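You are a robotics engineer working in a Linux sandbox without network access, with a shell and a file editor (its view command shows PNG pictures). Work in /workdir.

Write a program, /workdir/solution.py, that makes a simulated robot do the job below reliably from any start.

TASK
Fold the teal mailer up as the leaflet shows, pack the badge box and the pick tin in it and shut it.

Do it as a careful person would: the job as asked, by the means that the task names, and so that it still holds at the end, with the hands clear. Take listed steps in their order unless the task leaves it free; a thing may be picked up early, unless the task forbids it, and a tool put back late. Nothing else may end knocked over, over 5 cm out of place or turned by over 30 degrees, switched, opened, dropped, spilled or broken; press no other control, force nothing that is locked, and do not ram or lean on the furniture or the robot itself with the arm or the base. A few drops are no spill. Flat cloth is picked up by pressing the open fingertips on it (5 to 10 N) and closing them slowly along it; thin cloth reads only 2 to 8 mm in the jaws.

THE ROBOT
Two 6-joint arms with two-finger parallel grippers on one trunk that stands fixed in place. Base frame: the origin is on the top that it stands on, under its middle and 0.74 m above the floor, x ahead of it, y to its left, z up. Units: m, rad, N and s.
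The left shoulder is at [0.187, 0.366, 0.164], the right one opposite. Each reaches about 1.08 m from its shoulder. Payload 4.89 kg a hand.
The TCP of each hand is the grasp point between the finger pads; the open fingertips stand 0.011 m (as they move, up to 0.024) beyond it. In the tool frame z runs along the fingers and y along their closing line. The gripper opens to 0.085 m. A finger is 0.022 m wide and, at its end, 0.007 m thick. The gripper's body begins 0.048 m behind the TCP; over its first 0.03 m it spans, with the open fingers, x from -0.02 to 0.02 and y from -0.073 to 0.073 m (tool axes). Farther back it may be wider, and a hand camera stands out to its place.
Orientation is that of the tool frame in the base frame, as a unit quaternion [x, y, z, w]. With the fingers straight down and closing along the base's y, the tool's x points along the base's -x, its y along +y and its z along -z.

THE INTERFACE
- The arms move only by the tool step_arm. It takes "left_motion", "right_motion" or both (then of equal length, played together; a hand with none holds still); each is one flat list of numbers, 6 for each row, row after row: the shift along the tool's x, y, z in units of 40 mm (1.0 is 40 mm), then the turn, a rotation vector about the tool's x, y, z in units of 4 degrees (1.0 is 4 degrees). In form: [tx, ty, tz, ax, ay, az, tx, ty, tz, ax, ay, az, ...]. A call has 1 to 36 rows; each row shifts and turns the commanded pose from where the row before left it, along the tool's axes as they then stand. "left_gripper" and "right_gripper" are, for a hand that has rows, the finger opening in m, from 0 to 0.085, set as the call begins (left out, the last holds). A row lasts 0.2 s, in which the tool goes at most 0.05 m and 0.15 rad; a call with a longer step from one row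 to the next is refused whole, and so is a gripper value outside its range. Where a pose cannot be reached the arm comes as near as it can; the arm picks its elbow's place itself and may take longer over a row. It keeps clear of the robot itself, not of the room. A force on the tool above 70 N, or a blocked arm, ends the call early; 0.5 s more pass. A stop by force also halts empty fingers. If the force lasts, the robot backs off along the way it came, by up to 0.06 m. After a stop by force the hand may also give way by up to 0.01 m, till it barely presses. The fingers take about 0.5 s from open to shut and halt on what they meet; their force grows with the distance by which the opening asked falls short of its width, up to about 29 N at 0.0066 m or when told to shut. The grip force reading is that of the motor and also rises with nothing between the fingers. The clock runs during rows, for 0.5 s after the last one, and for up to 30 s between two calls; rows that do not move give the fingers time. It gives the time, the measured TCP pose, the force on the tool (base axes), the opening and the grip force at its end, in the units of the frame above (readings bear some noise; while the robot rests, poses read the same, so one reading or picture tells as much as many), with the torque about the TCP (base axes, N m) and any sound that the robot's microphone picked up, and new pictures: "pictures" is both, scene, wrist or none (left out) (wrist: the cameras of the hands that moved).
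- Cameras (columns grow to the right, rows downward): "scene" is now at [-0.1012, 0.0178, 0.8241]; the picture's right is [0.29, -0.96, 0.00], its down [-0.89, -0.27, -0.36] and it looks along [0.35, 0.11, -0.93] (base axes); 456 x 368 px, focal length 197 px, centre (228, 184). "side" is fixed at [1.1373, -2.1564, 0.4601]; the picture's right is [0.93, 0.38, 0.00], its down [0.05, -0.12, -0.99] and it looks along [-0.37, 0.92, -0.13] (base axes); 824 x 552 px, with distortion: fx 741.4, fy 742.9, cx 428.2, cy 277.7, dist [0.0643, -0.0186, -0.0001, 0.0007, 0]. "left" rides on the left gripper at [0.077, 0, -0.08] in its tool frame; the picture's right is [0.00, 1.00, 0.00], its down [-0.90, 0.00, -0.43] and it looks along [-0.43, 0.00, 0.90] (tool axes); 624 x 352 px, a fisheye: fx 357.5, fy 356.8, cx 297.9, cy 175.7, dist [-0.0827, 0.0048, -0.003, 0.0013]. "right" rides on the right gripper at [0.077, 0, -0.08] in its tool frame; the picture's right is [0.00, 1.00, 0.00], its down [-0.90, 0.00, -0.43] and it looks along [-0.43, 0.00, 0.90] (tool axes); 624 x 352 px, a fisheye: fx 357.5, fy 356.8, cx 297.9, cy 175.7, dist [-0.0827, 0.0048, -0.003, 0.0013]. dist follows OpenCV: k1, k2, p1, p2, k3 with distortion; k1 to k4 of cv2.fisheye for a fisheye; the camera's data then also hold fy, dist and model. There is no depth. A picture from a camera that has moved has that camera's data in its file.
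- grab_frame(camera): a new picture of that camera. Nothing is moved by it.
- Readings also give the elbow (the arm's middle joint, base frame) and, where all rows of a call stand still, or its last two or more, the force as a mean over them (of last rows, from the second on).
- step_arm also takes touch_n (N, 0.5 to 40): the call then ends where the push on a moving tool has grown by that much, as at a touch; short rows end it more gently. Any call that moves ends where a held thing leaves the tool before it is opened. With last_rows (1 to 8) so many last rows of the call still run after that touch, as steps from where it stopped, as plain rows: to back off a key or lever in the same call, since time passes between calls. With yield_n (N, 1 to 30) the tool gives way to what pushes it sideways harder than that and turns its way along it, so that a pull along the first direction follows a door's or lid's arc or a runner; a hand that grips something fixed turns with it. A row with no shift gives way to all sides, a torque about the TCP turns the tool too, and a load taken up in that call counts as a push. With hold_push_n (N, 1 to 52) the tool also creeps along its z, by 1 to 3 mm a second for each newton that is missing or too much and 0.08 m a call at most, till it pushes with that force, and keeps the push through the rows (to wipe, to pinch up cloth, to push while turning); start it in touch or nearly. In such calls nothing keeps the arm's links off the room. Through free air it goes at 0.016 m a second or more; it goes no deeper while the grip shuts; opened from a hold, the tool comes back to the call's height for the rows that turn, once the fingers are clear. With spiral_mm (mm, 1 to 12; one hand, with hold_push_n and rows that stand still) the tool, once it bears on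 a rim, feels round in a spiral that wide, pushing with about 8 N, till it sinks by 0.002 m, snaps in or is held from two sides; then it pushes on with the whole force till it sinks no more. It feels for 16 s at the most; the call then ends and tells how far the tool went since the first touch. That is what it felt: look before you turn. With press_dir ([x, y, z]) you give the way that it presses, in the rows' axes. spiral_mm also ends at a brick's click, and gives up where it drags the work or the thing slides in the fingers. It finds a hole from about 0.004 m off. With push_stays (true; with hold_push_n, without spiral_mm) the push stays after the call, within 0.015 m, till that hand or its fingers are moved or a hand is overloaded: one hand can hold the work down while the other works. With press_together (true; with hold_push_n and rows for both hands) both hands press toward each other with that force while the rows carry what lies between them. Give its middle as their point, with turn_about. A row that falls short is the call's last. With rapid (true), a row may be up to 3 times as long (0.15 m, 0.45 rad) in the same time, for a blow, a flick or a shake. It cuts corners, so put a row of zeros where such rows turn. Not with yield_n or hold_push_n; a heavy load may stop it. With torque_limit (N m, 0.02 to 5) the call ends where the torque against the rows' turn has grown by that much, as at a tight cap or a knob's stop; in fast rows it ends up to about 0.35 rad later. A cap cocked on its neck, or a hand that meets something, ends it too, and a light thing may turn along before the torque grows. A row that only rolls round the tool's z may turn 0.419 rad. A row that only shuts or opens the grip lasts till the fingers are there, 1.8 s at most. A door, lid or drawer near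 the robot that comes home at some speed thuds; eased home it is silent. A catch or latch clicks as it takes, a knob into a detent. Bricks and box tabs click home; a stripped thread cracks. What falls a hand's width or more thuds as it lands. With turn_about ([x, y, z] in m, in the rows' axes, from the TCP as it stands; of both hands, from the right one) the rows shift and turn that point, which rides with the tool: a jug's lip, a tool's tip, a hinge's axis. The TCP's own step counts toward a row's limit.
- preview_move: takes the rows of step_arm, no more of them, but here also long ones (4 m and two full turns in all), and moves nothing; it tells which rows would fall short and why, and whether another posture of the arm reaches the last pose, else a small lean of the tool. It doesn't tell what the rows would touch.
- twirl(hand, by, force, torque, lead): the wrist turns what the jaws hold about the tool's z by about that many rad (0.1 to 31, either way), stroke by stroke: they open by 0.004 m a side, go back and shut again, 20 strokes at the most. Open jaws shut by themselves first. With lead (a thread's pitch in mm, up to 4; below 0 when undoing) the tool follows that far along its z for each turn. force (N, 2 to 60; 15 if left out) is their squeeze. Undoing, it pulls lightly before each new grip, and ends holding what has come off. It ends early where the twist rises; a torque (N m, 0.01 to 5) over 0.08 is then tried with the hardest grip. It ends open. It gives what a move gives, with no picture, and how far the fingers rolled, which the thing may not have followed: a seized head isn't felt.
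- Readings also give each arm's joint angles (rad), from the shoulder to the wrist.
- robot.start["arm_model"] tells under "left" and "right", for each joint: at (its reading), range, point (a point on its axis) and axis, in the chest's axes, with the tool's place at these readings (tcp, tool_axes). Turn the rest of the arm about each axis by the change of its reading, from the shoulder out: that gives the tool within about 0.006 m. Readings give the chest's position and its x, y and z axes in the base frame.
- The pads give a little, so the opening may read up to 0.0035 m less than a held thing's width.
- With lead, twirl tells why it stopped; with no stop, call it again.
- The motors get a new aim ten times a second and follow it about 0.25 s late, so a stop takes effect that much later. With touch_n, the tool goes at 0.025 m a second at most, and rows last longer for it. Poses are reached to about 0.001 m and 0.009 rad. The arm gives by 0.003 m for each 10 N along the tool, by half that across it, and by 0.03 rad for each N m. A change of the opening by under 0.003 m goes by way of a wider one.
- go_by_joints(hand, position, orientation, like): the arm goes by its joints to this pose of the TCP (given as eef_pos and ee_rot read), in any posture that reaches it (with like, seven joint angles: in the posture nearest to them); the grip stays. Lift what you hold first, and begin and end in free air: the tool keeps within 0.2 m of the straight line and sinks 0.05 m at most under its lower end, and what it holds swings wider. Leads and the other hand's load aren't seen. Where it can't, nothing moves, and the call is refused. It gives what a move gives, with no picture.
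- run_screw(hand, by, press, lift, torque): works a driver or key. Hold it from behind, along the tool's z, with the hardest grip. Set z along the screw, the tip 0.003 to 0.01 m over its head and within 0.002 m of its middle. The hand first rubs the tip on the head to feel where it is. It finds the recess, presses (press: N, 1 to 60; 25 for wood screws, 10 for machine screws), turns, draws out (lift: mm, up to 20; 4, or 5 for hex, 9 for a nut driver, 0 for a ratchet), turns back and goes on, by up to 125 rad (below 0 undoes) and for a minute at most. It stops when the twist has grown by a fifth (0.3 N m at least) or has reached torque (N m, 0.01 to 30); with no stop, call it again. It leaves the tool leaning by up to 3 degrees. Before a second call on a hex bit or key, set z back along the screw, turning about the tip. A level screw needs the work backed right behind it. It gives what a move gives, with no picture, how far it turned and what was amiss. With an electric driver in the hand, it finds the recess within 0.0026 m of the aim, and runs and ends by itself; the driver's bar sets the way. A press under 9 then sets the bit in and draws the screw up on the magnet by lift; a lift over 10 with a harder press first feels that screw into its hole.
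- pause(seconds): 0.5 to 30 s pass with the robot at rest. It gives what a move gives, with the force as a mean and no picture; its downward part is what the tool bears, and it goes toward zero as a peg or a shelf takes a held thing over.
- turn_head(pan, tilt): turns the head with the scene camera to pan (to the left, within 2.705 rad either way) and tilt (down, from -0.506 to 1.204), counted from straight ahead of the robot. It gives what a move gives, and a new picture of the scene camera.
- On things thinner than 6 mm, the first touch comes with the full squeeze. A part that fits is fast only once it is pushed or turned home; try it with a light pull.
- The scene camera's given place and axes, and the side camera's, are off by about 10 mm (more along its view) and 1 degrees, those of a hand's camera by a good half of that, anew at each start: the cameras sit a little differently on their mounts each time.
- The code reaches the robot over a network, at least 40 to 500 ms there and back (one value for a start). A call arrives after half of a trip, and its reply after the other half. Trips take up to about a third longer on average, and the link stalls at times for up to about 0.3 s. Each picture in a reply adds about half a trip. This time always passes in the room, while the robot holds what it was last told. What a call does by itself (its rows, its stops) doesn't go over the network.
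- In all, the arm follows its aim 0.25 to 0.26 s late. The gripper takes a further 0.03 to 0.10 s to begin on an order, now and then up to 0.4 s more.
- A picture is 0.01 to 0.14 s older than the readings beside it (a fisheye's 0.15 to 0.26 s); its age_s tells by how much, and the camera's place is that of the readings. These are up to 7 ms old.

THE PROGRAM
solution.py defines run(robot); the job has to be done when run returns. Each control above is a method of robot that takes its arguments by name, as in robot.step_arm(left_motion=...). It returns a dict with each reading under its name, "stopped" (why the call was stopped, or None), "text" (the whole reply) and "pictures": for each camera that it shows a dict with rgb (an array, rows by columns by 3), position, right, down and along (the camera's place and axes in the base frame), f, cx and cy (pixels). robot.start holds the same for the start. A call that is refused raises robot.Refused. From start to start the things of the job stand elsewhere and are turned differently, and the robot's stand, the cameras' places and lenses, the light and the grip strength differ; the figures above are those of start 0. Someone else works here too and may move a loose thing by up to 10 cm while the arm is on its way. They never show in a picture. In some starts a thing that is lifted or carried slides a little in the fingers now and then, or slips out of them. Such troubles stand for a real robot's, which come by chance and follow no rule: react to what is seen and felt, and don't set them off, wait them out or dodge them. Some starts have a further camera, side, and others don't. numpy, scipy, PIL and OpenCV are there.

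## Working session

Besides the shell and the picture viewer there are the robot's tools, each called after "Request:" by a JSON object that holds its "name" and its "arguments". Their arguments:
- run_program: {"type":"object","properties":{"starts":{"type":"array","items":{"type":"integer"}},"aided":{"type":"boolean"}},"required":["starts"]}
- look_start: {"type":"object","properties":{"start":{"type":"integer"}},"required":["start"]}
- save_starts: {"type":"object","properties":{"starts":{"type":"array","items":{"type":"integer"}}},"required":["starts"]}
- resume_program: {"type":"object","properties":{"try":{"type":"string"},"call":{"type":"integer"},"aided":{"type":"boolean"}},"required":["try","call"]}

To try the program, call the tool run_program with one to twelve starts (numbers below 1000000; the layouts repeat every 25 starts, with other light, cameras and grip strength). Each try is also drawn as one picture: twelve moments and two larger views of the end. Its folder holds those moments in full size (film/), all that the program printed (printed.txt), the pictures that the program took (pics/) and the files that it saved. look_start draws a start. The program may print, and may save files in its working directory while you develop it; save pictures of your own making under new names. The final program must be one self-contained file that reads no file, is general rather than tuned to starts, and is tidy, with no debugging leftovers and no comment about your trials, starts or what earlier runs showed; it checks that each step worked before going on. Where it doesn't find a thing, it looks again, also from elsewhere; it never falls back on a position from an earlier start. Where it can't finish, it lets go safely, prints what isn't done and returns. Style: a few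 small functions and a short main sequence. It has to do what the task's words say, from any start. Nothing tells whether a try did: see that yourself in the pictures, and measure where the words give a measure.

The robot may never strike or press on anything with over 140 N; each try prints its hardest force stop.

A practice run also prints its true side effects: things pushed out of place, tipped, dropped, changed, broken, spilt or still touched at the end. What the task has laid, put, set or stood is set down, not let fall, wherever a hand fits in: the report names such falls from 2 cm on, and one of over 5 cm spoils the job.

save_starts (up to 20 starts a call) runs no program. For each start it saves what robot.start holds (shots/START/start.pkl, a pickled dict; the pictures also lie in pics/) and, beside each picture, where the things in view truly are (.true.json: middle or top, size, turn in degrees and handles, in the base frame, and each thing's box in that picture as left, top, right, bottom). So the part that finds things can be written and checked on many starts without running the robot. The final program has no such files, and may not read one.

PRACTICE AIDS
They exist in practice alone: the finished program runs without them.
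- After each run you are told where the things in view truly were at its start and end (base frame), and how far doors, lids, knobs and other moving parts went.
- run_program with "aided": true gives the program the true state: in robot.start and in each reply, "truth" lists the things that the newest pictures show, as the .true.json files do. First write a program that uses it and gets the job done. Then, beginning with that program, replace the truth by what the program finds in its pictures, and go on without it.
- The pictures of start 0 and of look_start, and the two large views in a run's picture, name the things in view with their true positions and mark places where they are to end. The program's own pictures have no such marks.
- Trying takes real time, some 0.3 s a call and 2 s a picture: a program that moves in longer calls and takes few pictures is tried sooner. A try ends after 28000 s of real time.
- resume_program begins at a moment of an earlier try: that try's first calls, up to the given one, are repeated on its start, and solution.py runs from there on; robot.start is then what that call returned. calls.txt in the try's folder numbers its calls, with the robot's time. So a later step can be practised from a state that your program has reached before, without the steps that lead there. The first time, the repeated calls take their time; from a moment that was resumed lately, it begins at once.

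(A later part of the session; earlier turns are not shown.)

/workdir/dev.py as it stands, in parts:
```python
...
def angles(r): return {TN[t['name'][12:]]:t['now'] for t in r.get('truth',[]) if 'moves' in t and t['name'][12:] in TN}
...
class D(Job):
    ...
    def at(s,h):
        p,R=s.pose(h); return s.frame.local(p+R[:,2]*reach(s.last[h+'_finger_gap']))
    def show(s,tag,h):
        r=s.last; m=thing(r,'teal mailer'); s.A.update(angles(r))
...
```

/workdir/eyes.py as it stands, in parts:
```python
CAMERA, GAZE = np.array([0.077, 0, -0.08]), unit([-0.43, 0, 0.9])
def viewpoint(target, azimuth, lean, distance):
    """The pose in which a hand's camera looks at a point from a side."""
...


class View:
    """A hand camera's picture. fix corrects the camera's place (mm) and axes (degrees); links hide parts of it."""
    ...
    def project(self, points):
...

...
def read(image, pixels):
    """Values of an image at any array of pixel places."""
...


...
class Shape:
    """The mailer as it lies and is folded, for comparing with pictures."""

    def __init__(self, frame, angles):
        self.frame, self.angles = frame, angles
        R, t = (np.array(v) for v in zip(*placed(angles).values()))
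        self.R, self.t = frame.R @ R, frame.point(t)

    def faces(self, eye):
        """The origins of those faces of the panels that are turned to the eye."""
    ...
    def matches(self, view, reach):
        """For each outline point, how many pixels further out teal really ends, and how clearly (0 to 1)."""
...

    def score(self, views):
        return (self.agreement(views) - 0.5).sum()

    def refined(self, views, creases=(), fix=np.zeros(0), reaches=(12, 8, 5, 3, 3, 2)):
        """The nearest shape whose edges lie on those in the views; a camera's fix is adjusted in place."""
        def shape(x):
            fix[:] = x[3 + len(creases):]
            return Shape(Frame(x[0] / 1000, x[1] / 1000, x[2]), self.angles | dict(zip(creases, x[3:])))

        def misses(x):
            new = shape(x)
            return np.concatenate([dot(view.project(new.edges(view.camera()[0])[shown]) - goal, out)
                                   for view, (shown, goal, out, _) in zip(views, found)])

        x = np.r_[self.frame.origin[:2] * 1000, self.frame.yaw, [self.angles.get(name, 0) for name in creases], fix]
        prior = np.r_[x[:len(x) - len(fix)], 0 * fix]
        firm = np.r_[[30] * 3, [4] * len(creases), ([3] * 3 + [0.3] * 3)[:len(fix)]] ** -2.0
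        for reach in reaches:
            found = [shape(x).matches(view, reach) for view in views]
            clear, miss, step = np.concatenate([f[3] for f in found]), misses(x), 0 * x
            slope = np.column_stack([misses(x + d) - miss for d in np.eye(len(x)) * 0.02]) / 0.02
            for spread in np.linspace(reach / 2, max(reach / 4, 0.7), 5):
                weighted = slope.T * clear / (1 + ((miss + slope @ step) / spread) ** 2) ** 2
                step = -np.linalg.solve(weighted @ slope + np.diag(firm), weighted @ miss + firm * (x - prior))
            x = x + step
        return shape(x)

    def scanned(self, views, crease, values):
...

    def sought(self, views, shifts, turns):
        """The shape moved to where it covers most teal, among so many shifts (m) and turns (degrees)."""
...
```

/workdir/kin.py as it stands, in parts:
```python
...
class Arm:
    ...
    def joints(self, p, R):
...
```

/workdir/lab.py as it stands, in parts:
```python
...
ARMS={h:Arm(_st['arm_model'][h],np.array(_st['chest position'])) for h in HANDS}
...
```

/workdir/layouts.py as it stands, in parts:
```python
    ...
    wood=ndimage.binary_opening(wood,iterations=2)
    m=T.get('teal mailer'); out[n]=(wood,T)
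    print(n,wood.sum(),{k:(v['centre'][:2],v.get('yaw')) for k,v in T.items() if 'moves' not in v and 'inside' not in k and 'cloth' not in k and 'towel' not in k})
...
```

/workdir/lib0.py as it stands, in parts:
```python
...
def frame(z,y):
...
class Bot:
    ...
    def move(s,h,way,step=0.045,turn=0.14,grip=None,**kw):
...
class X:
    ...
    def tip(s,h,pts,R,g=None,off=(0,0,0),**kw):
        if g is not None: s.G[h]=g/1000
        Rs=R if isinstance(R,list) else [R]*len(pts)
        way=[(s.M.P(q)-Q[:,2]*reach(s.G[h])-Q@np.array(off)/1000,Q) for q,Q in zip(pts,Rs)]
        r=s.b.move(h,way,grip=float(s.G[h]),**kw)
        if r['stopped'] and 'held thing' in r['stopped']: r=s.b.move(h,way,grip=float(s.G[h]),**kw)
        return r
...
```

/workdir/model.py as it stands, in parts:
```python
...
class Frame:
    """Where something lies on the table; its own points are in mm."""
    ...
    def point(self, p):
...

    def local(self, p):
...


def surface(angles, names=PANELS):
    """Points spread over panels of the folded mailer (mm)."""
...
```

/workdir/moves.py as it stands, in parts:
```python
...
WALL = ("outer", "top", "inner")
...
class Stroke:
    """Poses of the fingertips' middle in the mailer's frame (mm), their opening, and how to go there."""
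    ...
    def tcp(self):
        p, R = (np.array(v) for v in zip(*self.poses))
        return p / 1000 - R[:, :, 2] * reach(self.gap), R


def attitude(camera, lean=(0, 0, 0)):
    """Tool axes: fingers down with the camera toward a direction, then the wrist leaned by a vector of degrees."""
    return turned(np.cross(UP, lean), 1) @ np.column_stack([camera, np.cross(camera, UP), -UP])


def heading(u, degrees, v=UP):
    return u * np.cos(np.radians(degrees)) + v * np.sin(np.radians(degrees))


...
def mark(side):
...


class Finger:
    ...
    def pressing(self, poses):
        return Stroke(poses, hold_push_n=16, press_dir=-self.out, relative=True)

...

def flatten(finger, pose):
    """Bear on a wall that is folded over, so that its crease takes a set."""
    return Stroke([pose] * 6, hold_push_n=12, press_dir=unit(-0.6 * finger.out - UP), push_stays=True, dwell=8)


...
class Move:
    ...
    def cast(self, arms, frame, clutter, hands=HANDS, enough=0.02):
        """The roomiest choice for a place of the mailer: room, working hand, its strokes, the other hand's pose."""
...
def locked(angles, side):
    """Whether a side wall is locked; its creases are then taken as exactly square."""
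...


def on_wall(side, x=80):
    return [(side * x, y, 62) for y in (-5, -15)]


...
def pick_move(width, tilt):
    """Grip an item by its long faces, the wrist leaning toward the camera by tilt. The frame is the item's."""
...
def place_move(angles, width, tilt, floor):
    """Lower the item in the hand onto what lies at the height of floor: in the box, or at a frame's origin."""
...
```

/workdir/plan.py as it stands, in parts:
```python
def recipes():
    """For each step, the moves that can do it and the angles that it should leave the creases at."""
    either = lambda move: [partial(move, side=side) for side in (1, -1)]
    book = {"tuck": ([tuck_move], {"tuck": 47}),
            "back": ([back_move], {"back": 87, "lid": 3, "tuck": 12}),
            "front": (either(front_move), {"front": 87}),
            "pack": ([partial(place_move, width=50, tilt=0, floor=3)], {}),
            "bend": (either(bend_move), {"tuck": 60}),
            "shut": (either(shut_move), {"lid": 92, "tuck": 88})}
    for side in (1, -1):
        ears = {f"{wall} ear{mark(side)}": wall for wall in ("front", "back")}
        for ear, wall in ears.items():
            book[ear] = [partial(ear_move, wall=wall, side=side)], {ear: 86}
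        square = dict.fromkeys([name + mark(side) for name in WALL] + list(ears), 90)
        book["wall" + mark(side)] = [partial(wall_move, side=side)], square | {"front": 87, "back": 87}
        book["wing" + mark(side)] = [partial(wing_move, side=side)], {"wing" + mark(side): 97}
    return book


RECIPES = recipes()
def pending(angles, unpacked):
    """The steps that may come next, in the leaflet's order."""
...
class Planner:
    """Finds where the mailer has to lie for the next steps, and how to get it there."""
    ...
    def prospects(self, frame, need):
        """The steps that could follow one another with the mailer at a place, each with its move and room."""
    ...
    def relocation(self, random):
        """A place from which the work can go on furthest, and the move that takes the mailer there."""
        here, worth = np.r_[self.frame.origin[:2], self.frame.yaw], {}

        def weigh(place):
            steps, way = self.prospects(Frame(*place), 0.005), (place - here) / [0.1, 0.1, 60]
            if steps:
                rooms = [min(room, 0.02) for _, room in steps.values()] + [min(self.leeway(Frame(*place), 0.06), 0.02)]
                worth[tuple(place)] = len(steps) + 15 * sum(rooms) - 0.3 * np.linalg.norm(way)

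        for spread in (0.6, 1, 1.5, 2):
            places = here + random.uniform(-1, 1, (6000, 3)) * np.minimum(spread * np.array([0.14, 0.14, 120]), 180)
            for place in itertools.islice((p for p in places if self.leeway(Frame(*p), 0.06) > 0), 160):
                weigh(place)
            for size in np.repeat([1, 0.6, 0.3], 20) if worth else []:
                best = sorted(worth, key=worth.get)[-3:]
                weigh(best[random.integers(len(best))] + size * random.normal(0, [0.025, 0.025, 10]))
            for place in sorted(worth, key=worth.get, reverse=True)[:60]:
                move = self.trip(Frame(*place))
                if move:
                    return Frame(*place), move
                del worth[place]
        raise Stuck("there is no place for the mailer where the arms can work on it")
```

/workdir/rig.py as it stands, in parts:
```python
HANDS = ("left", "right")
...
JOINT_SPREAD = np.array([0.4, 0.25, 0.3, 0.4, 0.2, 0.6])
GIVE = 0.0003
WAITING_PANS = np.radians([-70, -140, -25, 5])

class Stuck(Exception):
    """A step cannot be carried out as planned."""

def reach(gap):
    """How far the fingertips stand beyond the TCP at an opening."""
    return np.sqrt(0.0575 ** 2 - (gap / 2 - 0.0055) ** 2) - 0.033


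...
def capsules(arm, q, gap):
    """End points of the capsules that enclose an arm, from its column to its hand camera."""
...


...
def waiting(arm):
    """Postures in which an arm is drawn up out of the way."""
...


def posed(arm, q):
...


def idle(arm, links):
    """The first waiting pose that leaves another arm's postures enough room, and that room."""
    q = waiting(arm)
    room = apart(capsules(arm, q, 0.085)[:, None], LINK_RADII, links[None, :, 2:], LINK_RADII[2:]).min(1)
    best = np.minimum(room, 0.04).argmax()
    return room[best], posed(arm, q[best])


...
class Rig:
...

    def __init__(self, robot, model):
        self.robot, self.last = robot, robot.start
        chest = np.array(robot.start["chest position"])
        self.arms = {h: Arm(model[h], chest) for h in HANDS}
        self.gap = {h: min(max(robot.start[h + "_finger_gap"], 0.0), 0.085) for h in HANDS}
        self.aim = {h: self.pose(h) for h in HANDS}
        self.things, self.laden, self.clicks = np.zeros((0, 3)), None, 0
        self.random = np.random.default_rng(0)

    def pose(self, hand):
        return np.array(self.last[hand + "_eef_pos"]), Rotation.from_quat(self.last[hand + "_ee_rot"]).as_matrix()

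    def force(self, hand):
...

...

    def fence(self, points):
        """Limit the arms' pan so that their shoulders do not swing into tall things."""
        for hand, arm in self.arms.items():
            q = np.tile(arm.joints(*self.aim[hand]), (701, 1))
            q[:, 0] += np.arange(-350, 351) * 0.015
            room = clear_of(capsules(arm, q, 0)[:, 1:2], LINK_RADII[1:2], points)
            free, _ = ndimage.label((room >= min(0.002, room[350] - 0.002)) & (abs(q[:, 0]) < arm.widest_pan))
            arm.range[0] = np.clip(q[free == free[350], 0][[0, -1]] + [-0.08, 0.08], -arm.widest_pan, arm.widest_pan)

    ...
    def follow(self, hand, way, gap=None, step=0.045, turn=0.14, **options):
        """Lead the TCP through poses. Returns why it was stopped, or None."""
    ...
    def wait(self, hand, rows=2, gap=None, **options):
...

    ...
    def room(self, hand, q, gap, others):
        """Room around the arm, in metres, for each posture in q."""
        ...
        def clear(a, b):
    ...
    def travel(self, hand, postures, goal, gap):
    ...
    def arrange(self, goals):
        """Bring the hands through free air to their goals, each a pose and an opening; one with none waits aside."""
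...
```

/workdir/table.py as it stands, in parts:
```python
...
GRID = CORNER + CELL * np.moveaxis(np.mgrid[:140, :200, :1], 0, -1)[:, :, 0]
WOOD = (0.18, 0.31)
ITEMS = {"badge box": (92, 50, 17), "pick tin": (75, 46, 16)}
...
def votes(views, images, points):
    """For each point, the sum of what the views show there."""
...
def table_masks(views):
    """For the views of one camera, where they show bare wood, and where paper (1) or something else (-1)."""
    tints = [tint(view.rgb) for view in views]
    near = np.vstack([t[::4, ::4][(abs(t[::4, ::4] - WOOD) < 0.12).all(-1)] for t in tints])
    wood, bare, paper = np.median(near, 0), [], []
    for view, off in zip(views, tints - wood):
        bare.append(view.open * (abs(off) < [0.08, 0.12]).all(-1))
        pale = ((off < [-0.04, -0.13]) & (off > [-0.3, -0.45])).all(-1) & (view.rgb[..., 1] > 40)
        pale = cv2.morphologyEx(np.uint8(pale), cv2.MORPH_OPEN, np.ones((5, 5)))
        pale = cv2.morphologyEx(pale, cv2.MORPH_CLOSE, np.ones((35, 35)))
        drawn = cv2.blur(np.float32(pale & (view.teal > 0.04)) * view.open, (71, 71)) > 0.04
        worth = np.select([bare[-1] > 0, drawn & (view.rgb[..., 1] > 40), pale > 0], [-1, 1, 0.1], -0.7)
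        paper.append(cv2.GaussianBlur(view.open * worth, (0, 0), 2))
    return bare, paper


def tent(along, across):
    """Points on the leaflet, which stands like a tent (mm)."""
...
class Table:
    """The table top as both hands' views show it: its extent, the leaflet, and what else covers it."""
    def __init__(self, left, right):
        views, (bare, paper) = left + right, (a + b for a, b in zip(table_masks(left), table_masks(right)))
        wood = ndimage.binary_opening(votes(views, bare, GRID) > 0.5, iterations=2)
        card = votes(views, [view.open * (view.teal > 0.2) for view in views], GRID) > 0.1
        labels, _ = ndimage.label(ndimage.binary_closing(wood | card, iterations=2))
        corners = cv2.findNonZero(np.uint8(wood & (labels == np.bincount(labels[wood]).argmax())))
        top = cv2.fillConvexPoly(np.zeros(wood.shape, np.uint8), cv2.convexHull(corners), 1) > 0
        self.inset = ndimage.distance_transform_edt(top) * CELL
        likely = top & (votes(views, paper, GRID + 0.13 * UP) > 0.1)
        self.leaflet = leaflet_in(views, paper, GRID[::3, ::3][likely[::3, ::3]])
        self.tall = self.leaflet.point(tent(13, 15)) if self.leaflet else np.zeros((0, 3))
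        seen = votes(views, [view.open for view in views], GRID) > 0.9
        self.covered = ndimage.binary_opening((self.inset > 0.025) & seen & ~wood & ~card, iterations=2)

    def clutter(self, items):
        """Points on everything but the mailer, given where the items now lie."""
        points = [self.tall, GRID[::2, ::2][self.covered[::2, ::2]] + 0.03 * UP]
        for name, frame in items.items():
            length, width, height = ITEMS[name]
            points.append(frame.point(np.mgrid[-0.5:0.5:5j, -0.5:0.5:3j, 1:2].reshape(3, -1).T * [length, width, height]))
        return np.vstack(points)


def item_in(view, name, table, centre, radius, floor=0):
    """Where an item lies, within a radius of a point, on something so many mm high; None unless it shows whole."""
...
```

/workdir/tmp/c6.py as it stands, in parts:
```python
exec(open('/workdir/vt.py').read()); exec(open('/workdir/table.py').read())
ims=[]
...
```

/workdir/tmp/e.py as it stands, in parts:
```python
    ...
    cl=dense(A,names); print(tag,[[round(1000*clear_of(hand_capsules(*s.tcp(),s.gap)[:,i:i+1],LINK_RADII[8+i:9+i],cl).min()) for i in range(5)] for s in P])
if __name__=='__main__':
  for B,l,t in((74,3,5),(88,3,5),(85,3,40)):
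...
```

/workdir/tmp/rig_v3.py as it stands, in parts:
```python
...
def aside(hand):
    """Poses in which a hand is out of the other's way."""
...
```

View /workdir/tmp/s.png

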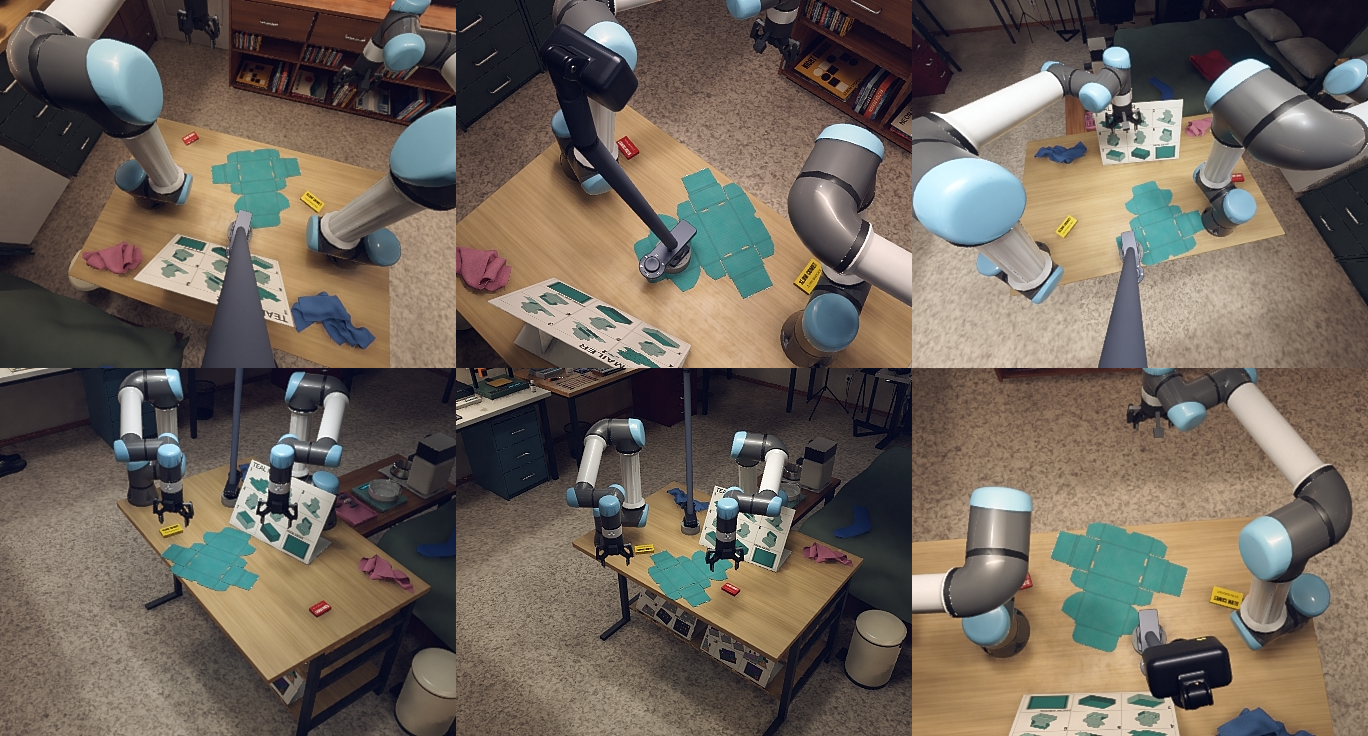

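```bash
cd /workdir; cp job.py tmp/job_v4.py; cp dev.py tmp/dev_v4.py
python - <<'E'
import re
s=open('table.py').read()
s=s.replace('''    near = np.vstack([t[::4, ::4][(abs(t[::4, ::4] - WOOD) < 0.12).all(-1)] for t in tints])
    wood, bare, paper = np.median(near, 0), [], []
''','''    stand = GRID[(abs(GRID - [0.1, 0, 0]) < [0.13, 0.5, 1]).all(-1)]
    near = np.vstack([read(t, view.project(stand)) for view, t in zip(views, tints)])
    wood, bare, paper = np.median(np.vstack([WOOD, near[(abs(near - WOOD) < 0.12).all(-1)]]), 0), [], []
''')
s=s.replace('''        self.covered = ndimage.binary_opening((self.inset > 0.025) & seen & ~wood & ~card, iterations=2)
''','''        self.covered = ndimage.binary_opening((self.inset > 0.025) & seen & ~wood & ~card, iterations=2)
        teal = ndimage.uniform_filter(top * votes(views, [view.open * (view.teal > 0.25) for view in views], GRID), 25)
        self.tealest = GRID[np.unravel_index(teal.argmax(), teal.shape)]
''')
open('table.py','w').write(s)
s=open('eyes.py').read()
s=s.replace('''([3] * 3 + [0.3] * 3)[:len(fix)]]''','''np.resize([3] * 3 + [0.3] * 3, len(fix))]''')
s+='''
    def fitted(self, views, changed):
        """The shape that the views show, given one near it and the creases that may stand anywhere."""
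        shape = self.refined(views)
        for crease in changed:
            shape = shape.scanned(views, crease, np.arange(-9, 130, 3))
        return shape.refined(views, loose(shape.angles), reaches=(8, 5, 3, 3, 2))
'''
open('eyes.py','w').write(s)
s=open('moves.py').read()
s=s.replace('''def on_wall(side''','''def square(side):
    """The creases that a locked side wall holds, at their angles."""
    return {name + mark(side): 90 for name in (*WALL, "front ear", "back ear")}


def loose(angles):
    return [name for name in CREASES if not any(name in square(side) for side in (1, -1) if locked(angles, side))]


def on_wall(side''')
open('moves.py','w').write(s)
s=open('plan.py').read()
s=s.replace('''        ears = {f"{wall} ear{mark(side)}": wall for wall in ("front", "back")}
        for ear, wall in ears.items():
            book[ear] = [partial(ear_move, wall=wall, side=side)], {ear: 86}
        square = dict.fromkeys([name + mark(side) for name in WALL] + list(ears), 90)
        book["wall" + mark(side)] = [partial(wall_move, side=side)], square | {"front": 87, "back": 87}
''','''        for wall in ("front", "back"):
            ear = f"{wall} ear{mark(side)}"
            book[ear] = [partial(ear_move, wall=wall, side=side)], {ear: 86}
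        book["wall" + mark(side)] = [partial(wall_move, side=side)], square(side) | {"front": 87, "back": 87}
''')
open('plan.py','w').write(s)
E
cat > job.py <<'E'
OWN_LINKS = [i for i in range(len(LINK_RADII)) if i not in (7, 8, 12)]
SURVEY = [((0.22, 0.10), 30), ((0.58, 0.25), 180), ((0.22, 0.45), 0), ((0.45, 0.50), 90), ((0.30, 0.15), 120)]
OPEN = 0.085


class Lookout(Rig):
    """The robot, and what its hand cameras have shown of the mailer and of the things around it."""

    def __init__(self, robot):
        super().__init__(robot)
        self.fix, self.table, self.shape, self.items = np.zeros(12), None, None, {}

    def obstacles(self, but=None):
        """Points on the mailer and on everything else, but for one item."""
        clutter = self.table.clutter({name: frame for name, frame in self.items.items() if name != but})
        return np.vstack([clutter, self.shape.frame.point(surface(self.shape.angles))])

    def view(self, hand):
        links = np.vstack([self.links(hand)[OWN_LINKS], self.links(opposite(hand)), POST])
        radii, fix = np.r_[LINK_RADII[OWN_LINKS], LINK_RADII, POST_RADII], self.fix.reshape(2, 6)[HANDS.index(hand)]
        return View(self.robot.grab_frame(camera=hand)["pictures"][hand], fix, links, radii)

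    def views(self, hands=HANDS):
        self.pause(0.5)
        return [self.view(hand) for hand in hands]

    def vantage(self, hand, target, azimuth, lean, distance, others):
        """How far off a wanted viewpoint the nearest clear one is, its pose, and the arm's links there."""
        offs = np.array(list(itertools.product(range(-180, 180, 15), (0, -15, 15, -30), (0, 0.09))))
        poses = [viewpoint(target, azimuth + a, lean + b, distance + c) for a, b, c in offs]
        q = self.arms[hand].joints(*map(np.array, zip(*poses)))
        cost = abs(offs) @ [1, 1.2, 200] + 1e4 * np.maximum(0.018 - self.room(hand, q, OPEN, others), 0)
        return cost.min(), poses[cost.argmin()], capsules(self.arms[hand], q[cost.argmin()], OPEN)

    def watch(self, target, azimuths, lean, distance):
        """Pictures of a point by both hands, from two sides."""
        def choice(first, second, sides):
            cost, pose, links = self.vantage(first, target, sides[0], lean, distance, self.drawn_up(second))
            more, other, _ = self.vantage(second, target, sides[1], lean, distance, links)
            return cost + more, {first: (pose, OPEN), second: (other, OPEN)}

        self.things = self.obstacles()
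        choices = [choice(*hands, sides) for hands in (HANDS, HANDS[::-1]) for sides in (azimuths, azimuths[::-1])]
        self.arrange(min(choices, key=lambda choice: choice[0])[1])
        return self.views()

    def glance(self, hand):
        """Pictures all round a raised wrist, taken without swinging the shoulder into what is not yet seen."""
        arm, views = self.arms[hand], []
        q = arm.joints(*self.aim[hand])
        for roll in np.array([-145, 0, 145]) * (1 if q[5] < 0 else -1):
            goal = np.r_[q[0], np.radians([0, 65, 65 - 15 * np.sign(abs(roll)), 90, roll])]
            if self.travel(hand, np.linspace(q, goal, 120), posed(arm, goal), OPEN):
                raise Stuck(f"the {hand} arm cannot be raised")
            q, views = goal, views + self.views([hand])
        return views

    def survey(self):
        """Find the table, the leaflet, the flat blank and the items."""
        seen = {hand: self.glance(hand) for hand in HANDS}
        self.fence(Table(*seen.values()).tall)
        above = GRID[::5, ::5].reshape(-1, 3) + 0.27 * UP
        self.things = above[np.all([np.hypot(*(above - arm.base).T[:2]) > 0.2 for arm in self.arms.values()], 0)]
        for number, ((x, y), azimuth) in enumerate(SURVEY):
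            for hand, side in zip(HANDS, (1, -1)):
                others = self.drawn_up(opposite(hand))
                self.arrange({hand: (self.vantage(hand, np.array([x, side * y, 0]), side * azimuth, -10, 0.62, others)[1], OPEN)})
                seen[hand] += self.views([hand])
            if number and self.take_stock(seen):
                return
        raise Stuck("the mailer and the two items were not all found")

    def take_stock(self, seen):
        self.table, views = Table(*seen.values()), sum(seen.values(), [])
        guess = Frame(*self.table.tealest[:2], 0), dict.fromkeys(CREASES, 0)
        self.shape = Shape(*guess).sought(views, np.arange(-0.12, 0.121, 0.015), np.arange(0, 360, 8)).refined(views)
        for name in ITEMS:
            places = (item_in(view, name, self.table, np.array([0.3, 0, 0]), 0.8) for view in views[::-1])
            place = next(filter(None, places), None)
            self.items |= {name: place} if place else {}
        self.table.forget(self.items.values())
        self.fence(self.table.tall)
        return len(self.items) == len(ITEMS) and self.shape.refined(views[-2:]).covers(views[-4:])

    def calibrate(self):
        """Learn how the cameras sit on the hands, from the flat blank seen from all sides."""
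        for _ in range(3):
            views = []
            for azimuth, lean in ((45, -15), (135, 10), (90, -15), (0, 10)):
                target = self.shape.frame.point((0, 50, 0)) + 0.08 * heading(X, azimuth + 6 * lean, Y)
                views += self.watch(target, (azimuth, azimuth + 180), lean, 0.45)
            self.shape = self.shape.sought(views[-2:], np.arange(-0.12, 0.121, 0.012), np.arange(-40, 41, 5))
            self.shape = self.shape.refined(views).refined(views, fix=self.fix)
            if all(self.shape.shows_in([view], 0.8) for view in views):
                return
        raise Stuck("the blank could not be measured")

    def look(self, expected=None, changed=()):
        """Measure how the mailer lies and is folded, given how it should by now and which creases were worked."""
        guesses = [self.shape] + [expected] * bool(expected)
        for lean, turn, distance in ((10, 0, 0.37), (0, 45, 0.48), (15, -45, 0.42)):
            self.shape = guesses[-1]
            front = self.shape.frame.yaw - 90 + turn
            views = self.watch(self.shape.frame.point((0, 25, 45)), (front - 50, front + 50), lean, distance)
            if self.measure(views, guesses, changed):
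                self.items |= {name: place for name, last in self.items.items() for view in views
                               if (place := item_in(view, name, self.table, last.origin, 0.18))}
                return
        raise Stuck("the mailer could not be measured")

    def measure(self, views, guesses, changed):
        for moved in (False, True):
            if moved:
                guesses = [guess.sought(views, np.arange(-0.132, 0.133, 0.012), np.arange(-40, 41, 5)) for guess in guesses]
            shape = max((guess.fitted(views, changed) for guess in guesses), key=lambda shape: shape.score(views))
            if shape.shows_in(views, 0.7):
                self.shape = shape
                return True
        return False

    def search(self, name, centre, floor=0):
        """Where an item lies near a point, looked for from straight above; or None."""
        for azimuth, distance, radius in ((90, 0.42, 0.2), (0, 0.55, 0.35), (45, 0.65, 0.7))[:3 - (floor > 0)]:
            for view in self.watch(centre * [1, 1, 0], (azimuth, azimuth + 180), -15, distance):
                place = item_in(view, name, self.table, centre, radius, floor)
                if place:
                    return place
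        return None


class Job(Lookout):
    """Folds, packs and shuts the mailer, step by step from what the cameras show."""

    def __init__(self, robot):
        super().__init__(robot)
        self.packed = []

    def play(self, hand, stroke, frame):
        how, way = dict(stroke.how), stroke.way(frame)
        settle, feel, dwell, carry, relative = (how.pop(key, False) for key in ("settle", "feel", "dwell", "carry", "relative"))
        if relative:
            self.aim[hand] = way[0]
        if "press_dir" in how:
            how["press_dir"] = (how["press_dir"] @ stroke.poses[0][1]).tolist()
        for _ in range(4):
            why = self.follow(hand, way, stroke.gap, **how)
            if carry or "held thing" not in (why or ""):
                break
            way = way[np.argmin([np.linalg.norm(p - self.aim[hand][0]) for p, _ in way]):]
        if feel is not None and feel != bool(why):
            raise Stuck(f"the {hand} hand stopped: {why}" if why else f"the {hand} hand felt nothing")
        if relative and np.linalg.norm(self.pose(hand)[0] - way[-1][0]) > 0.015:
            raise Stuck(f"the {hand} hand slid off the card")
        if settle:
            self.settle(hand)
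        if dwell:
            self.pause(dwell)

    def hover(self, goals):
        self.arrange(goals)
        for hand in goals:
            self.settle(hand)

    def perform(self, move):
        """Carry out a move on the mailer, with the other hand holding it down or waiting aside."""
        frame, self.things = self.shape.frame, self.obstacles()
        _, hand, plan, pose = move.cast(self.arms, frame, self.table.clutter(self.items))
        other, hold = opposite(hand), move.holds and hold_strokes(*pose)
        self.hover({hand: plan[0].start(frame), other: hold[0].start(frame) if hold else (pose, self.gap[other])})
        if not self.shape.stays_in(self.views([hand, other] if hold else [hand])):
            raise Stuck("the mailer has been moved")
        for stroke in hold or ():
            self.play(other, stroke, frame)
        for stroke in plan:
            self.play(hand, stroke, frame)
        if hold:
            self.follow(other, hold[0].way(frame)[:1], step=0.03)
            self.aim[other] = self.pose(other)

    def withdraw(self):
        """Let go and lift both hands clear."""
        for hand in sorted(HANDS, key=lambda hand: np.linalg.norm(self.force(hand)) > 30):
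            self.aim[hand] = p, R = self.pose(hand)
            if self.last[hand + "_gripper_force"] > 3 and self.last[hand + "_finger_gap"] > 0.0015:
                self.wait(hand, 3, min(self.last[hand + "_finger_gap"] + 0.016, OPEN))
            if p[2] < 0.3:
                self.follow(hand, [(p + UP * max(0.03, min(0.09, 0.16 - p[2])), R)], step=0.015)

    def reach_for(self, name, move, hand):
        """Hover over an item until it lies where the hand expects it. Returns the strokes that pick it up."""
        for _ in range(4):
            place, self.things = self.items[name], self.obstacles(name)
            plan = move.cast(self.arms, place, self.things, [hand])[2]
            if plan is None:
                break
            self.hover({hand: plan[0].start(place)})
            seen = item_in(*self.views([hand]), name, self.table, place.origin, 0.1) or self.search(name, place.origin)
            if seen is None:
                break
            self.items[name] = Frame(*seen.origin[:2], place.yaw + (seen.yaw - place.yaw + 90) % 180 - 90)
            if np.linalg.norm(self.aim[hand][0] - plan[0].start(self.items[name])[0][0]) < 0.02:
                return plan
        raise Stuck(f"the {name} is not where the hand can pick it up")

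    def carry(self, name, hand, pick, put, goal):
        """Pick an item up and set it down at a goal. Wherever it then lies, it is looked for."""
        plan, place = self.reach_for(name, pick, hand), self.items[name]
        for stroke in plan:
            self.play(hand, stroke, place)
        holds = lambda: abs(self.last[hand + "_finger_gap"] - ITEMS[name][1] / 1000) < 0.005
        plan = put.cast(self.arms, goal, self.clutter_for(name, goal), [hand])[2]
        self.laden = hand
        if holds():
            self.hover({hand: plan[0].start(goal)})
        if not holds():
            raise Stuck(f"the {name} has slipped out of the fingers")
        for stroke in plan:
            self.play(hand, stroke, goal)
        self.laden = None
E
grep -n "HANDS\[" *.py | grep -v "^dev\|^solution\|^job"; python - <<'E'
exec(open('/workdir/lab.py').read())
print(np.degrees(ARMS['left'].range))
for w in (50,65,80):
  for r in (-145,0,145):
    p,R=posed(ARMS['left'],np.radians([0,0,65,w,90,r])); print(w,r,p,R@GAZE,R[:,2])
E
```

```text
moves.py:266:            q, other = joints(arms[hand], p, R), arms[HANDS[hand == "left"]]
rig.py:222:        for back, (hand, other) in itertools.product(range(1, 5), (HANDS, HANDS[::-1])):
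rig.py:248:        for hand, other in (HANDS, HANDS[::-1]):
[[-170.  170.]
 [ -95.  112.]
 [   2.  164.]
 [ -66.  273.]
 [-170.  170.]
 [-175.  175.]]
50 -145 [0.449 0.286 0.495] [-0.575 -0.247 -0.78 ] [-0.259 -0.    -0.966]
50 0 [0.449 0.286 0.495] [ 0.183 -0.    -0.983] [-0.259 -0.    -0.966]
50 145 [0.449 0.286 0.495] [-0.575  0.247 -0.78 ] [-0.259 -0.    -0.966]
65 -145 [0.515 0.286 0.513] [-0.353 -0.247 -0.902] [ 0. -0. -1.]
65 0 [0.515 0.286 0.513] [ 0.431 -0.    -0.902] [ 0. -0. -1.]
65 145 [0.515 0.286 0.513] [-0.353  0.247 -0.902] [ 0. -0. -1.]
80 -145 [0.574 0.286 0.547] [-0.108 -0.247 -0.963] [ 0.259 -0.    -0.966]
80 0 [0.574 0.286 0.547] [ 0.65 -0.   -0.76] [ 0.259 -0.    -0.966]
80 145 [0.574 0.286 0.547] [-0.108  0.247 -0.963] [ 0.259 -0.    -0.966]
```

```bash
cd /workdir
python - <<'E'
def sub(f,*pairs):
    s=open(f).read()
    for a,b in zip(pairs[::2],pairs[1::2]):
        assert a in s,(f,a)
        s=s.replace(a,b)
    open(f,'w').write(s)
open('ed.py','w').write('''def sub(f,*pairs):
    s=open(f).read()
    for a,b in zip(pairs[::2],pairs[1::2]):
        assert s.count(a)==1,(f,a,s.count(a))
        s=s.replace(a,b)
    open(f,'w').write(s)
''')
sub('rig.py','''def reach(gap):''','''def opposite(hand):
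    return HANDS[hand == "left"]


def reach(gap):''','''    def __init__(self, robot, model):
        self.robot, self.last = robot, robot.start
        chest = np.array(robot.start["chest position"])
''','''    def __init__(self, robot):
        self.robot, self.last = robot, robot.start
        model, chest = robot.start["arm_model"], np.array(robot.start["chest position"])
''','''    def fence(self''','''    def drawn_up(self, hand):
        return capsules(self.arms[hand], waiting(self.arms[hand])[0], OPEN)

    def pause(self, seconds):
        self.last = self.robot.pause(seconds=seconds)

    def fence(self''','GIVE = 0.0003\n','GIVE, OPEN = 0.0003, 0.085\n','capsules(arm, q, 0.085)[:, None]','capsules(arm, q, OPEN)[:, None]','0.0), 0.085) for h','0.0), OPEN) for h')
sub('moves.py','arms[HANDS[hand == "left"]]','arms[opposite(hand)]','''        return p / 1000 - R[:, :, 2] * reach(self.gap), R
''','''        return p / 1000 - R[:, :, 2] * reach(self.gap), R

    def way(self, frame):
        p, R = self.tcp()
        return list(zip(frame.point(p * 1000), frame.R @ R))

    def start(self, frame):
        return self.way(frame)[0], self.gap
''','''def flatten(finger''','''def hold_strokes(p, R):
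    """Hold the mailer down with the shut fingertips at a point."""
    return [Stroke([(p - 40 * R[:, 2], R), (p - 14 * R[:, 2], R), (p + 4 * UP, R)], step=0.03, settle=True),
            Stroke([(p + 4 * UP, R)] * 5, hold_push_n=42, push_stays=True, press_dir=-UP)]


def flatten(finger''')
sub('eyes.py','np.arange(-9, 130, 3)','np.arange(-10, 130, 3)','''    def score(self, views):
        return (self.agreement(views) - 0.5).sum()
''','''    def score(self, views):
        return (self.agreement(views) - 0.5).sum()

    def shows_in(self, views, share):
        agreement = self.agreement(views)
        return len(agreement) > 30 and agreement.mean() > share

    def stays_in(self, views):
        """Whether the views show the mailer where this shape has it."""
        new = self.refined(views, loose(self.angles))
        corners = [(x, y, 0) for x in (-83, 83) for y in (-52, 52)]
        return new.shows_in(views, 0.55) and np.abs(new.frame.point(corners) - self.frame.point(corners)).max() < 0.004
''')
sub('table.py','''    def clutter(self, items):''','''    def forget(self, places):
        """Count the table as bare around some places."""
        for place in places:
            self.covered &= np.linalg.norm(GRID - place.origin, axis=-1) > 0.08

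    def clutter(self, items):''')
s=open('plan.py').read()
s+='''
    def transfer(self, name, floor, random):
        """A hand and its moves to take an item into the box, or first to a spot from which that can be done."""
        width, place = ITEMS[name][1], self.items[name]
        clutter = self.table.clutter({other: frame for other, frame in self.items.items() if other != name})
        things = np.vstack([clutter, self.frame.point(self.points)])
        room = lambda move, frame, hand: move.cast(self.arms, frame, clutter if move is into else things, [hand])[0]
        upright, into = pick_move(width, 0), place_move(self.angles, width, 0, floor)
        packers = [hand for hand in HANDS if room(into, self.frame, hand) > 0]
        for hand in packers:
            if room(upright, place, hand) > 0.003:
                return hand, upright, into, self.frame
        spots = GRID[(self.space > 0.08) & (self.table.inset > 0.08)]
        spots = [Frame(*p[:2], random.uniform(0, 180)) for p in random.choice(spots, 400)]
        spots = [spot for spot in spots if np.linalg.norm(things - spot.origin, axis=1).min() > 0.09]
        spots.sort(key=lambda spot: np.linalg.norm(spot.origin - place.origin))
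        for need, tilt, hand in itertools.product((0.008, 0), (0, 20, -20, 35, -35, 50, -50), HANDS):
            pick, put = pick_move(width, tilt), place_move({}, width, tilt, 0)
            for spot in spots if room(pick, place, hand) > need else ():
                if room(put, spot, hand) > 0.01 and any(room(upright, spot, packer) > 0.015 for packer in packers):
                    return hand, pick, put, spot
        raise Stuck(f"no hand can bring the {name} to the box")
'''
open('plan.py','w').write(s)
s=open('job.py').read()
s=s[:s.index('    def carry(self')]
s+='''    def holds(self, hand, name):
        return abs(self.last[hand + "_finger_gap"] - ITEMS[name][1] / 1000) < 0.005

    def carry(self, name, hand, pick, put, goal):
        """Pick an item up and set it down at a goal."""
        for stroke in self.reach_for(name, pick, hand):
            self.laden = hand if "carry" in stroke.how else None
            self.play(hand, stroke, self.items[name])
        plan = put.cast(self.arms, goal, self.table.tall, [hand])[2]
        if self.holds(hand, name):
            self.hover({hand: plan[0].start(goal)})
        if not self.holds(hand, name):
            raise Stuck(f"the {name} has slipped out of the fingers")
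        for stroke in plan:
            self.play(hand, stroke, goal)
        self.laden = None

    def pack(self, planner):
        """Take the next item toward the box, and see where it then lies."""
        name, floor = min(self.items), 3 + sum(ITEMS[name][2] for name in self.packed)
        hand, pick, put, goal = planner.transfer(name, floor, self.random)
        try:
            self.carry(name, hand, pick, put, goal)
            place = item_in(*self.views([hand]), name, self.table, goal.origin, 0.1, floor * (goal is planner.frame))
        except Stuck as why:
            place = self.recover(why)
        self.items[name] = place or self.search(name, self.aim[hand][0])
        if self.items[name] is None:
            del self.items[name]
            raise Stuck(f"the {name} cannot be found")
        self.look()
        if (abs(self.shape.frame.local(self.items[name].origin)[:2]) < [50, 32]).all():
            self.packed.append(name)
            del self.items[name]

    def work(self, move, goal, gives):
        """Carry out a move that should take the mailer to a goal or fold it, and see what came of it."""
        clicks = self.clicks
        try:
            self.perform(move)
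        except Stuck as why:
            self.recover(why)
        for side in (1, -1):
            if "top" + mark(side) in gives:
                self.tabs[side] += self.clicks - clicks
                if self.tabs[side] < 2:
                    gives = {name + mark(side): angle for name, angle in zip(WALL, (86, 41, 66))}
        angles = self.shape.angles | gives
        self.look(Shape(goal, angles), [name for name in gives if name in loose(angles)])

    def advance(self):
        """Do the next step, or slide the mailer to where it can be done. Returns which it was."""
        frame = self.shape.frame
        planner = Planner(self.arms, self.table, self.items, frame, self.shape.angles)
        step, (move, _) = next(iter(planner.prospects(frame, 0.0015).items()), ("slide", (None, 0)))
        if step == "slide":
            self.work(*planner.relocation(self.random), {})
        elif step == "pack":
            self.pack(planner)
        else:
            self.work(move, frame, RECIPES[step][1])
        return step


def run(robot):
    job, done = Job(robot), []
    try:
        job.survey()
        job.calibrate()
        while pending(job.shape.angles, job.items):
            done.append(job.advance())
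            if done.count(done[-1]) >= TRIES.get(done[-1], 5):
                raise Stuck(f"the step '{done[-1]}' does not succeed")
        print("The mailer is folded, packed and shut.")
    except (Stuck, robot.Refused) as why:
        job.recover(why)
        print("Not done:", ", ".join(pending(job.shape.angles, job.items)) if job.shape else "all", "and what follows.")
'''
open('job.py','w').write(s)
sub('job.py','OPEN = 0.085\n','TRIES = {"slide": 14, "pack": 10}\n','self.packed = []','self.packed, self.tabs = [], {1: 0, -1: 0}',
'''    def withdraw(self):
        """Let go and lift both hands clear."""
        for hand in sorted(HANDS, key=lambda hand: np.linalg.norm(self.force(hand)) > 30):
            self.aim[hand] = p, R = self.pose(hand)
            if self.last[hand + "_gripper_force"] > 3 and self.last[hand + "_finger_gap"] > 0.0015:
                self.wait(hand, 3, min(self.last[hand + "_finger_gap"] + 0.016, OPEN))
            if p[2] < 0.3:
                self.follow(hand, [(p + UP * max(0.03, min(0.09, 0.16 - p[2])), R)], step=0.015)
''','''    def recover(self, why):
        """Set down what is carried, let go and lift both hands clear."""
        print("Breaking off:", why)
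        if self.laden and self.last[self.laden + "_finger_gap"] > 0.044:
            p, R = self.aim[self.laden]
            self.follow(self.laden, [(p * [1, 1, 0] + 0.018 * UP, R)], touch_n=5)
        self.laden = None
        for hand in sorted(HANDS, key=lambda hand: np.linalg.norm(self.force(hand)) > 30):
            self.aim[hand] = p, R = self.pose(hand)
            if self.last[hand + "_finger_gap"] > self.gap[hand] + 0.0012:
                self.wait(hand, 3, min(self.last[hand + "_finger_gap"] + 0.016, OPEN))
            if p[2] < 0.3:
                self.follow(hand, [(p + UP * np.clip(0.16 - p[2], 0.03, 0.09), R)], step=0.015)
''','''        for roll in np.array([-145, 0, 145]) * (1 if q[5] < 0 else -1):
            goal = np.r_[q[0], np.radians([0, 65, 65 - 15 * np.sign(abs(roll)), 90, roll])]
''','''        for wrist, roll in ((65, np.degrees(q[5])), (50, np.copysign(145, q[5])), (50, -np.copysign(145, q[5]))):
            goal = np.r_[q[0], np.radians([0, 65, wrist, 90, roll])]
''','self.shape.refined(views[-2:]).covers(views[-4:])','(self.shape.matches(views[-1], 8)[3].sum() + self.shape.matches(views[-2], 8)[3].sum()) > 40',
'[:3 - (floor > 0)]:',':','def search(self, name, centre, floor=0):','def search(self, name, centre):','centre, radius, floor)\n                if','centre, radius)\n                if')
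sub('plan.py','''                    return Frame(*place), move''','''                    return move, Frame(*place)''','and the move that takes the mailer there."""\n        here','and the move that takes the mailer there."""\n        here')
sub('plan.py','"""A place from which the work can go on furthest, and the move that takes the mailer there."""','"""A move that takes the mailer to where the work can go on furthest, and that place."""')
sub('job.py','''        return len(self.items) == len(ITEMS) and (self.shape.matches(views[-1], 8)[3].sum() + self.shape.matches(views[-2], 8)[3].sum()) > 40''','''        return len(self.items) == len(ITEMS) and sum(self.shape.matches(view, 8)[3].sum() for view in views) > 300''')
E
cat > lab.py <<'E'
import itertools, cv2, time, pickle
from scipy import ndimage
from functools import partial
for _f in('kin','rig','model','moves','eyes','table','plan','job'): exec(compile(open(f'/workdir/{_f}.py').read(),_f+'.py','exec'))
np.set_printoptions(precision=3,suppress=True,linewidth=200)
_st=pickle.load(open('/workdir/shots/4/start.pkl','rb'))
ARMS={h:Arm(_st['arm_model'][h],np.array(_st['chest position'])) for h in HANDS}
FLAT=dict.fromkeys(CREASES,0)
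def fv(v,k=0): return '('+' '.join(f'{x:.{k}f}' for x in v)+')'
def xyy(f): return (*f.origin[:2],f.yaw)
def ff(f): return f'({f.origin[0]:.3f} {f.origin[1]:.3f} {(f.yaw+180)%360-180:.0f})'
E
cat > mock.py <<'E'
# kinematic stand-in for the robot and perfect eyes, to test planning offline:  python mock.py 0 1 2 ...
exec(open('/workdir/lab.py').read())
import sys,traceback
LAY=pickle.load(open('/workdir/tmp/layouts.pkl','rb'))
class Mock:
    class Refused(Exception): pass
    def __init__(s,n=4):
        s.start=pickle.load(open(f'/workdir/shots/{n}/start.pkl','rb')); s.r=dict(s.start); s.t=0
    def pause(s,seconds): s.t+=seconds; return s.r
    def step_arm(s,**k):
        r=dict(s.r); r['stopped']=None; r['text']='heard: click, click' if k.get('hold_push_n')==35 else ''
        for h in HANDS:
            if h+'_motion' not in k: continue
            p=np.array(r[h+'_eef_pos']); R=Rotation.from_quat(r[h+'_ee_rot']).as_matrix()
            rows=np.reshape(k[h+'_motion'],(-1,6))
            for row in rows: p=p+R@row[:3]*0.04; R=R@Rotation.from_rotvec(row[3:]*np.radians(4)).as_matrix()
            r[h+'_eef_pos']=p; r[h+'_ee_rot']=Rotation.from_matrix(R).as_quat(); r[h+'_finger_gap']=k[h+'_gripper']; r[h+'_force']=[0,0,0]
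            s.t+=0.2*len(rows)+0.6
        if k.get('touch_n')==3: r['stopped']='touch'
        s.r=r; return r
def fake_table(n):
    T=LAY[n][1]; t=Table.__new__(Table); L=[v for k,v in T.items() if 'leaflet' in k][0]
    t.leaflet=Frame(*L['centre'][:2],L['yaw']); t.tall=t.leaflet.point(tent(13,15))
    m=np.array(T['teal mailer']['centre'])
    try: t.inset=pickle.load(open(f'/workdir/tmp/table{n}.pkl','rb'))[0]
    except FileNotFoundError:
        lo,hi=(-0.1,0.7) if L['centre'][0]>0.4 else (L['centre'][0]-0.15,max(L['centre'][0]+0.65,m[0]+0.1))
        t.inset=np.maximum(0,np.min([GRID[...,0]-lo,hi-GRID[...,0],0.6-abs(GRID[...,1]-L['centre'][1])],0))
    t.covered=np.zeros(GRID.shape[:2],bool); return t
def item_in(view,name,table,centre,radius,floor=0): return view.items.get(name)
Shape.stays_in=lambda s,v:True
class J(Job):
    def survey(s):
        T=LAY[s.n][1]; s.table=fake_table(s.n); fr=lambda t:Frame(*t['centre'][:2],t['yaw'])
        s.shape=Shape(fr(T['teal mailer']),dict(FLAT)); s.items={k:fr(T[k]) for k in ITEMS}; s.fence(s.table.tall)
    def calibrate(s):
        for azimuth, lean in ((45, -15), (135, 10), (90, -15), (0, 10))*s.looks:
            s.watch(s.shape.frame.point((0, 50, 0)) + 0.08 * heading(X, azimuth + 6 * lean, Y), (azimuth, azimuth + 180), lean, 0.45)
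    def view(s,h): return s
    def watch(s,*a): return Job.watch(s,*a) if s.looks else [s]
    def arrange(s,goals):
        t=time.process_time(); Job.arrange(s,goals); t=time.process_time()-t
        if t>5: s.log.append(f'[route {t:.0f}s]')
    def measure(s,views,guesses,changed):
        g=guesses[-1]; d=s.random.normal(0,1,3)*([0.004,0.004,1] if g.frame is not guesses[0].frame else [0.002,0.002,0.7]); A=dict(g.angles)
        if any('ear' in c for c in changed): A[changed[0].split()[0]]=75
        s.shape=Shape(Frame(*(np.array(xyy(g.frame))+d)),A); return True
    def holds(s,h,n): return True
    def carry(s,name,hand,pick,put,goal):
        Job.carry(s,name,hand,pick,put,goal); s.items[name]=goal; s.log.append(f'{name[:5]}:{hand[0]}'+('' if goal is s.shape.frame else ff(goal)))
    def recover(s,why): s.log.append(f'[STUCK {why}]'); Job.recover(s,'')
    def perform(s,move):
        c=move.cast(s.arms,s.shape.frame,s.table.clutter(s.items)); s.log.append(f'{c[1][0]}{c[0]*1000:.0f}'); Job.perform(s,move)
def one(n,looks=1,seed=0):
    j=J(Mock(n)); j.n=n; j.log=[]; j.looks=looks; j.random=np.random.default_rng(seed); t0=time.process_time(); done=[]
    try:
        j.survey(); j.log.append(ff(j.shape.frame)); j.calibrate()
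        while pending(j.shape.angles,j.items) and len(done)<30:
            t=time.process_time(); done.append(j.advance()); t=time.process_time()-t
            j.log.append((done[-1].replace('front ear','eF').replace('back ear','eB') if done[-1]!='slide' else 'SLIDE'+ff(j.shape.frame))+(f'<{t:.0f}s>' if t>12 else '')+',')
        end='OK' if len(done)<30 else 'LOOP'
    except Stuck as e: end=f'FAIL {e} pending {pending(j.shape.angles,j.items)}'
    except Exception: end=traceback.format_exc()[-600:]
    print(n,end,f'slides {done.count("slide")} robot {j.robot.t:.0f} cpu {time.process_time()-t0:.0f} |',' '.join(j.log),flush=True); return j
if __name__=='__main__' and len(sys.argv)>1:
    for n in sys.argv[2:]: one(int(n),int(sys.argv[1]))
E
export OMP_NUM_THREADS=1 OPENBLAS_NUM_THREADS=1; python -c "
import pickle
L=pickle.load(open('tmp/layouts.pkl','rb'))
for n in L: 
    T=L[n][1]; print(n,[k for k in ('teal mailer','badge box','pick tin') if k not in T],[(v['centre'][:2],v['yaw']) for k,v in T.items() if 'leaflet' in k])
" ; timeout 500 python mock.py 1 4
```

```text
0 [] []
1 [] []
2 [] []
3 [] []
4 [] []
5 [] []
6 [] []
7 [] []
8 [] []
9 [] []
10 [] []
11 [] [([0.55, -0.146], -96.0)]
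12 [] []
13 [] []
14 [] []
15 [] []
16 [] []
17 [] []
18 [] [([0.563, -0.179], -83.0)]
19 [] []
20 [] []
21 [] []
22 [] []
23 [] []
24 [] []
4 Traceback (most recent call last):
  File "/workdir/mock.py", line 57, in one
    j.survey(); j.log.append(ff(j.shape.frame)); j.calibrate()
    ~~~~~~~~^^
  File "/workdir/mock.py", line 34, in survey
    T=LAY[s.n][1]; s.table=fake_table(s.n); fr=lambda t:Frame(*t['centre'][:2],t['yaw'])
                           ~~~~~~~~~~^^^^^
  File "/workdir/mock.py", line 22, in fake_table
    T=LAY[n][1]; t=Table.__new__(Table); L=[v for k,v in T.items() if 'leaflet' in k][0]
                                           ~~~~~~~~~~~~~~~~~~~~~~~~~~~~~~~~~~~~~~~~~~^^^
IndexError: list index out of range
 slides 0 robot 0 cpu 0 | 
```

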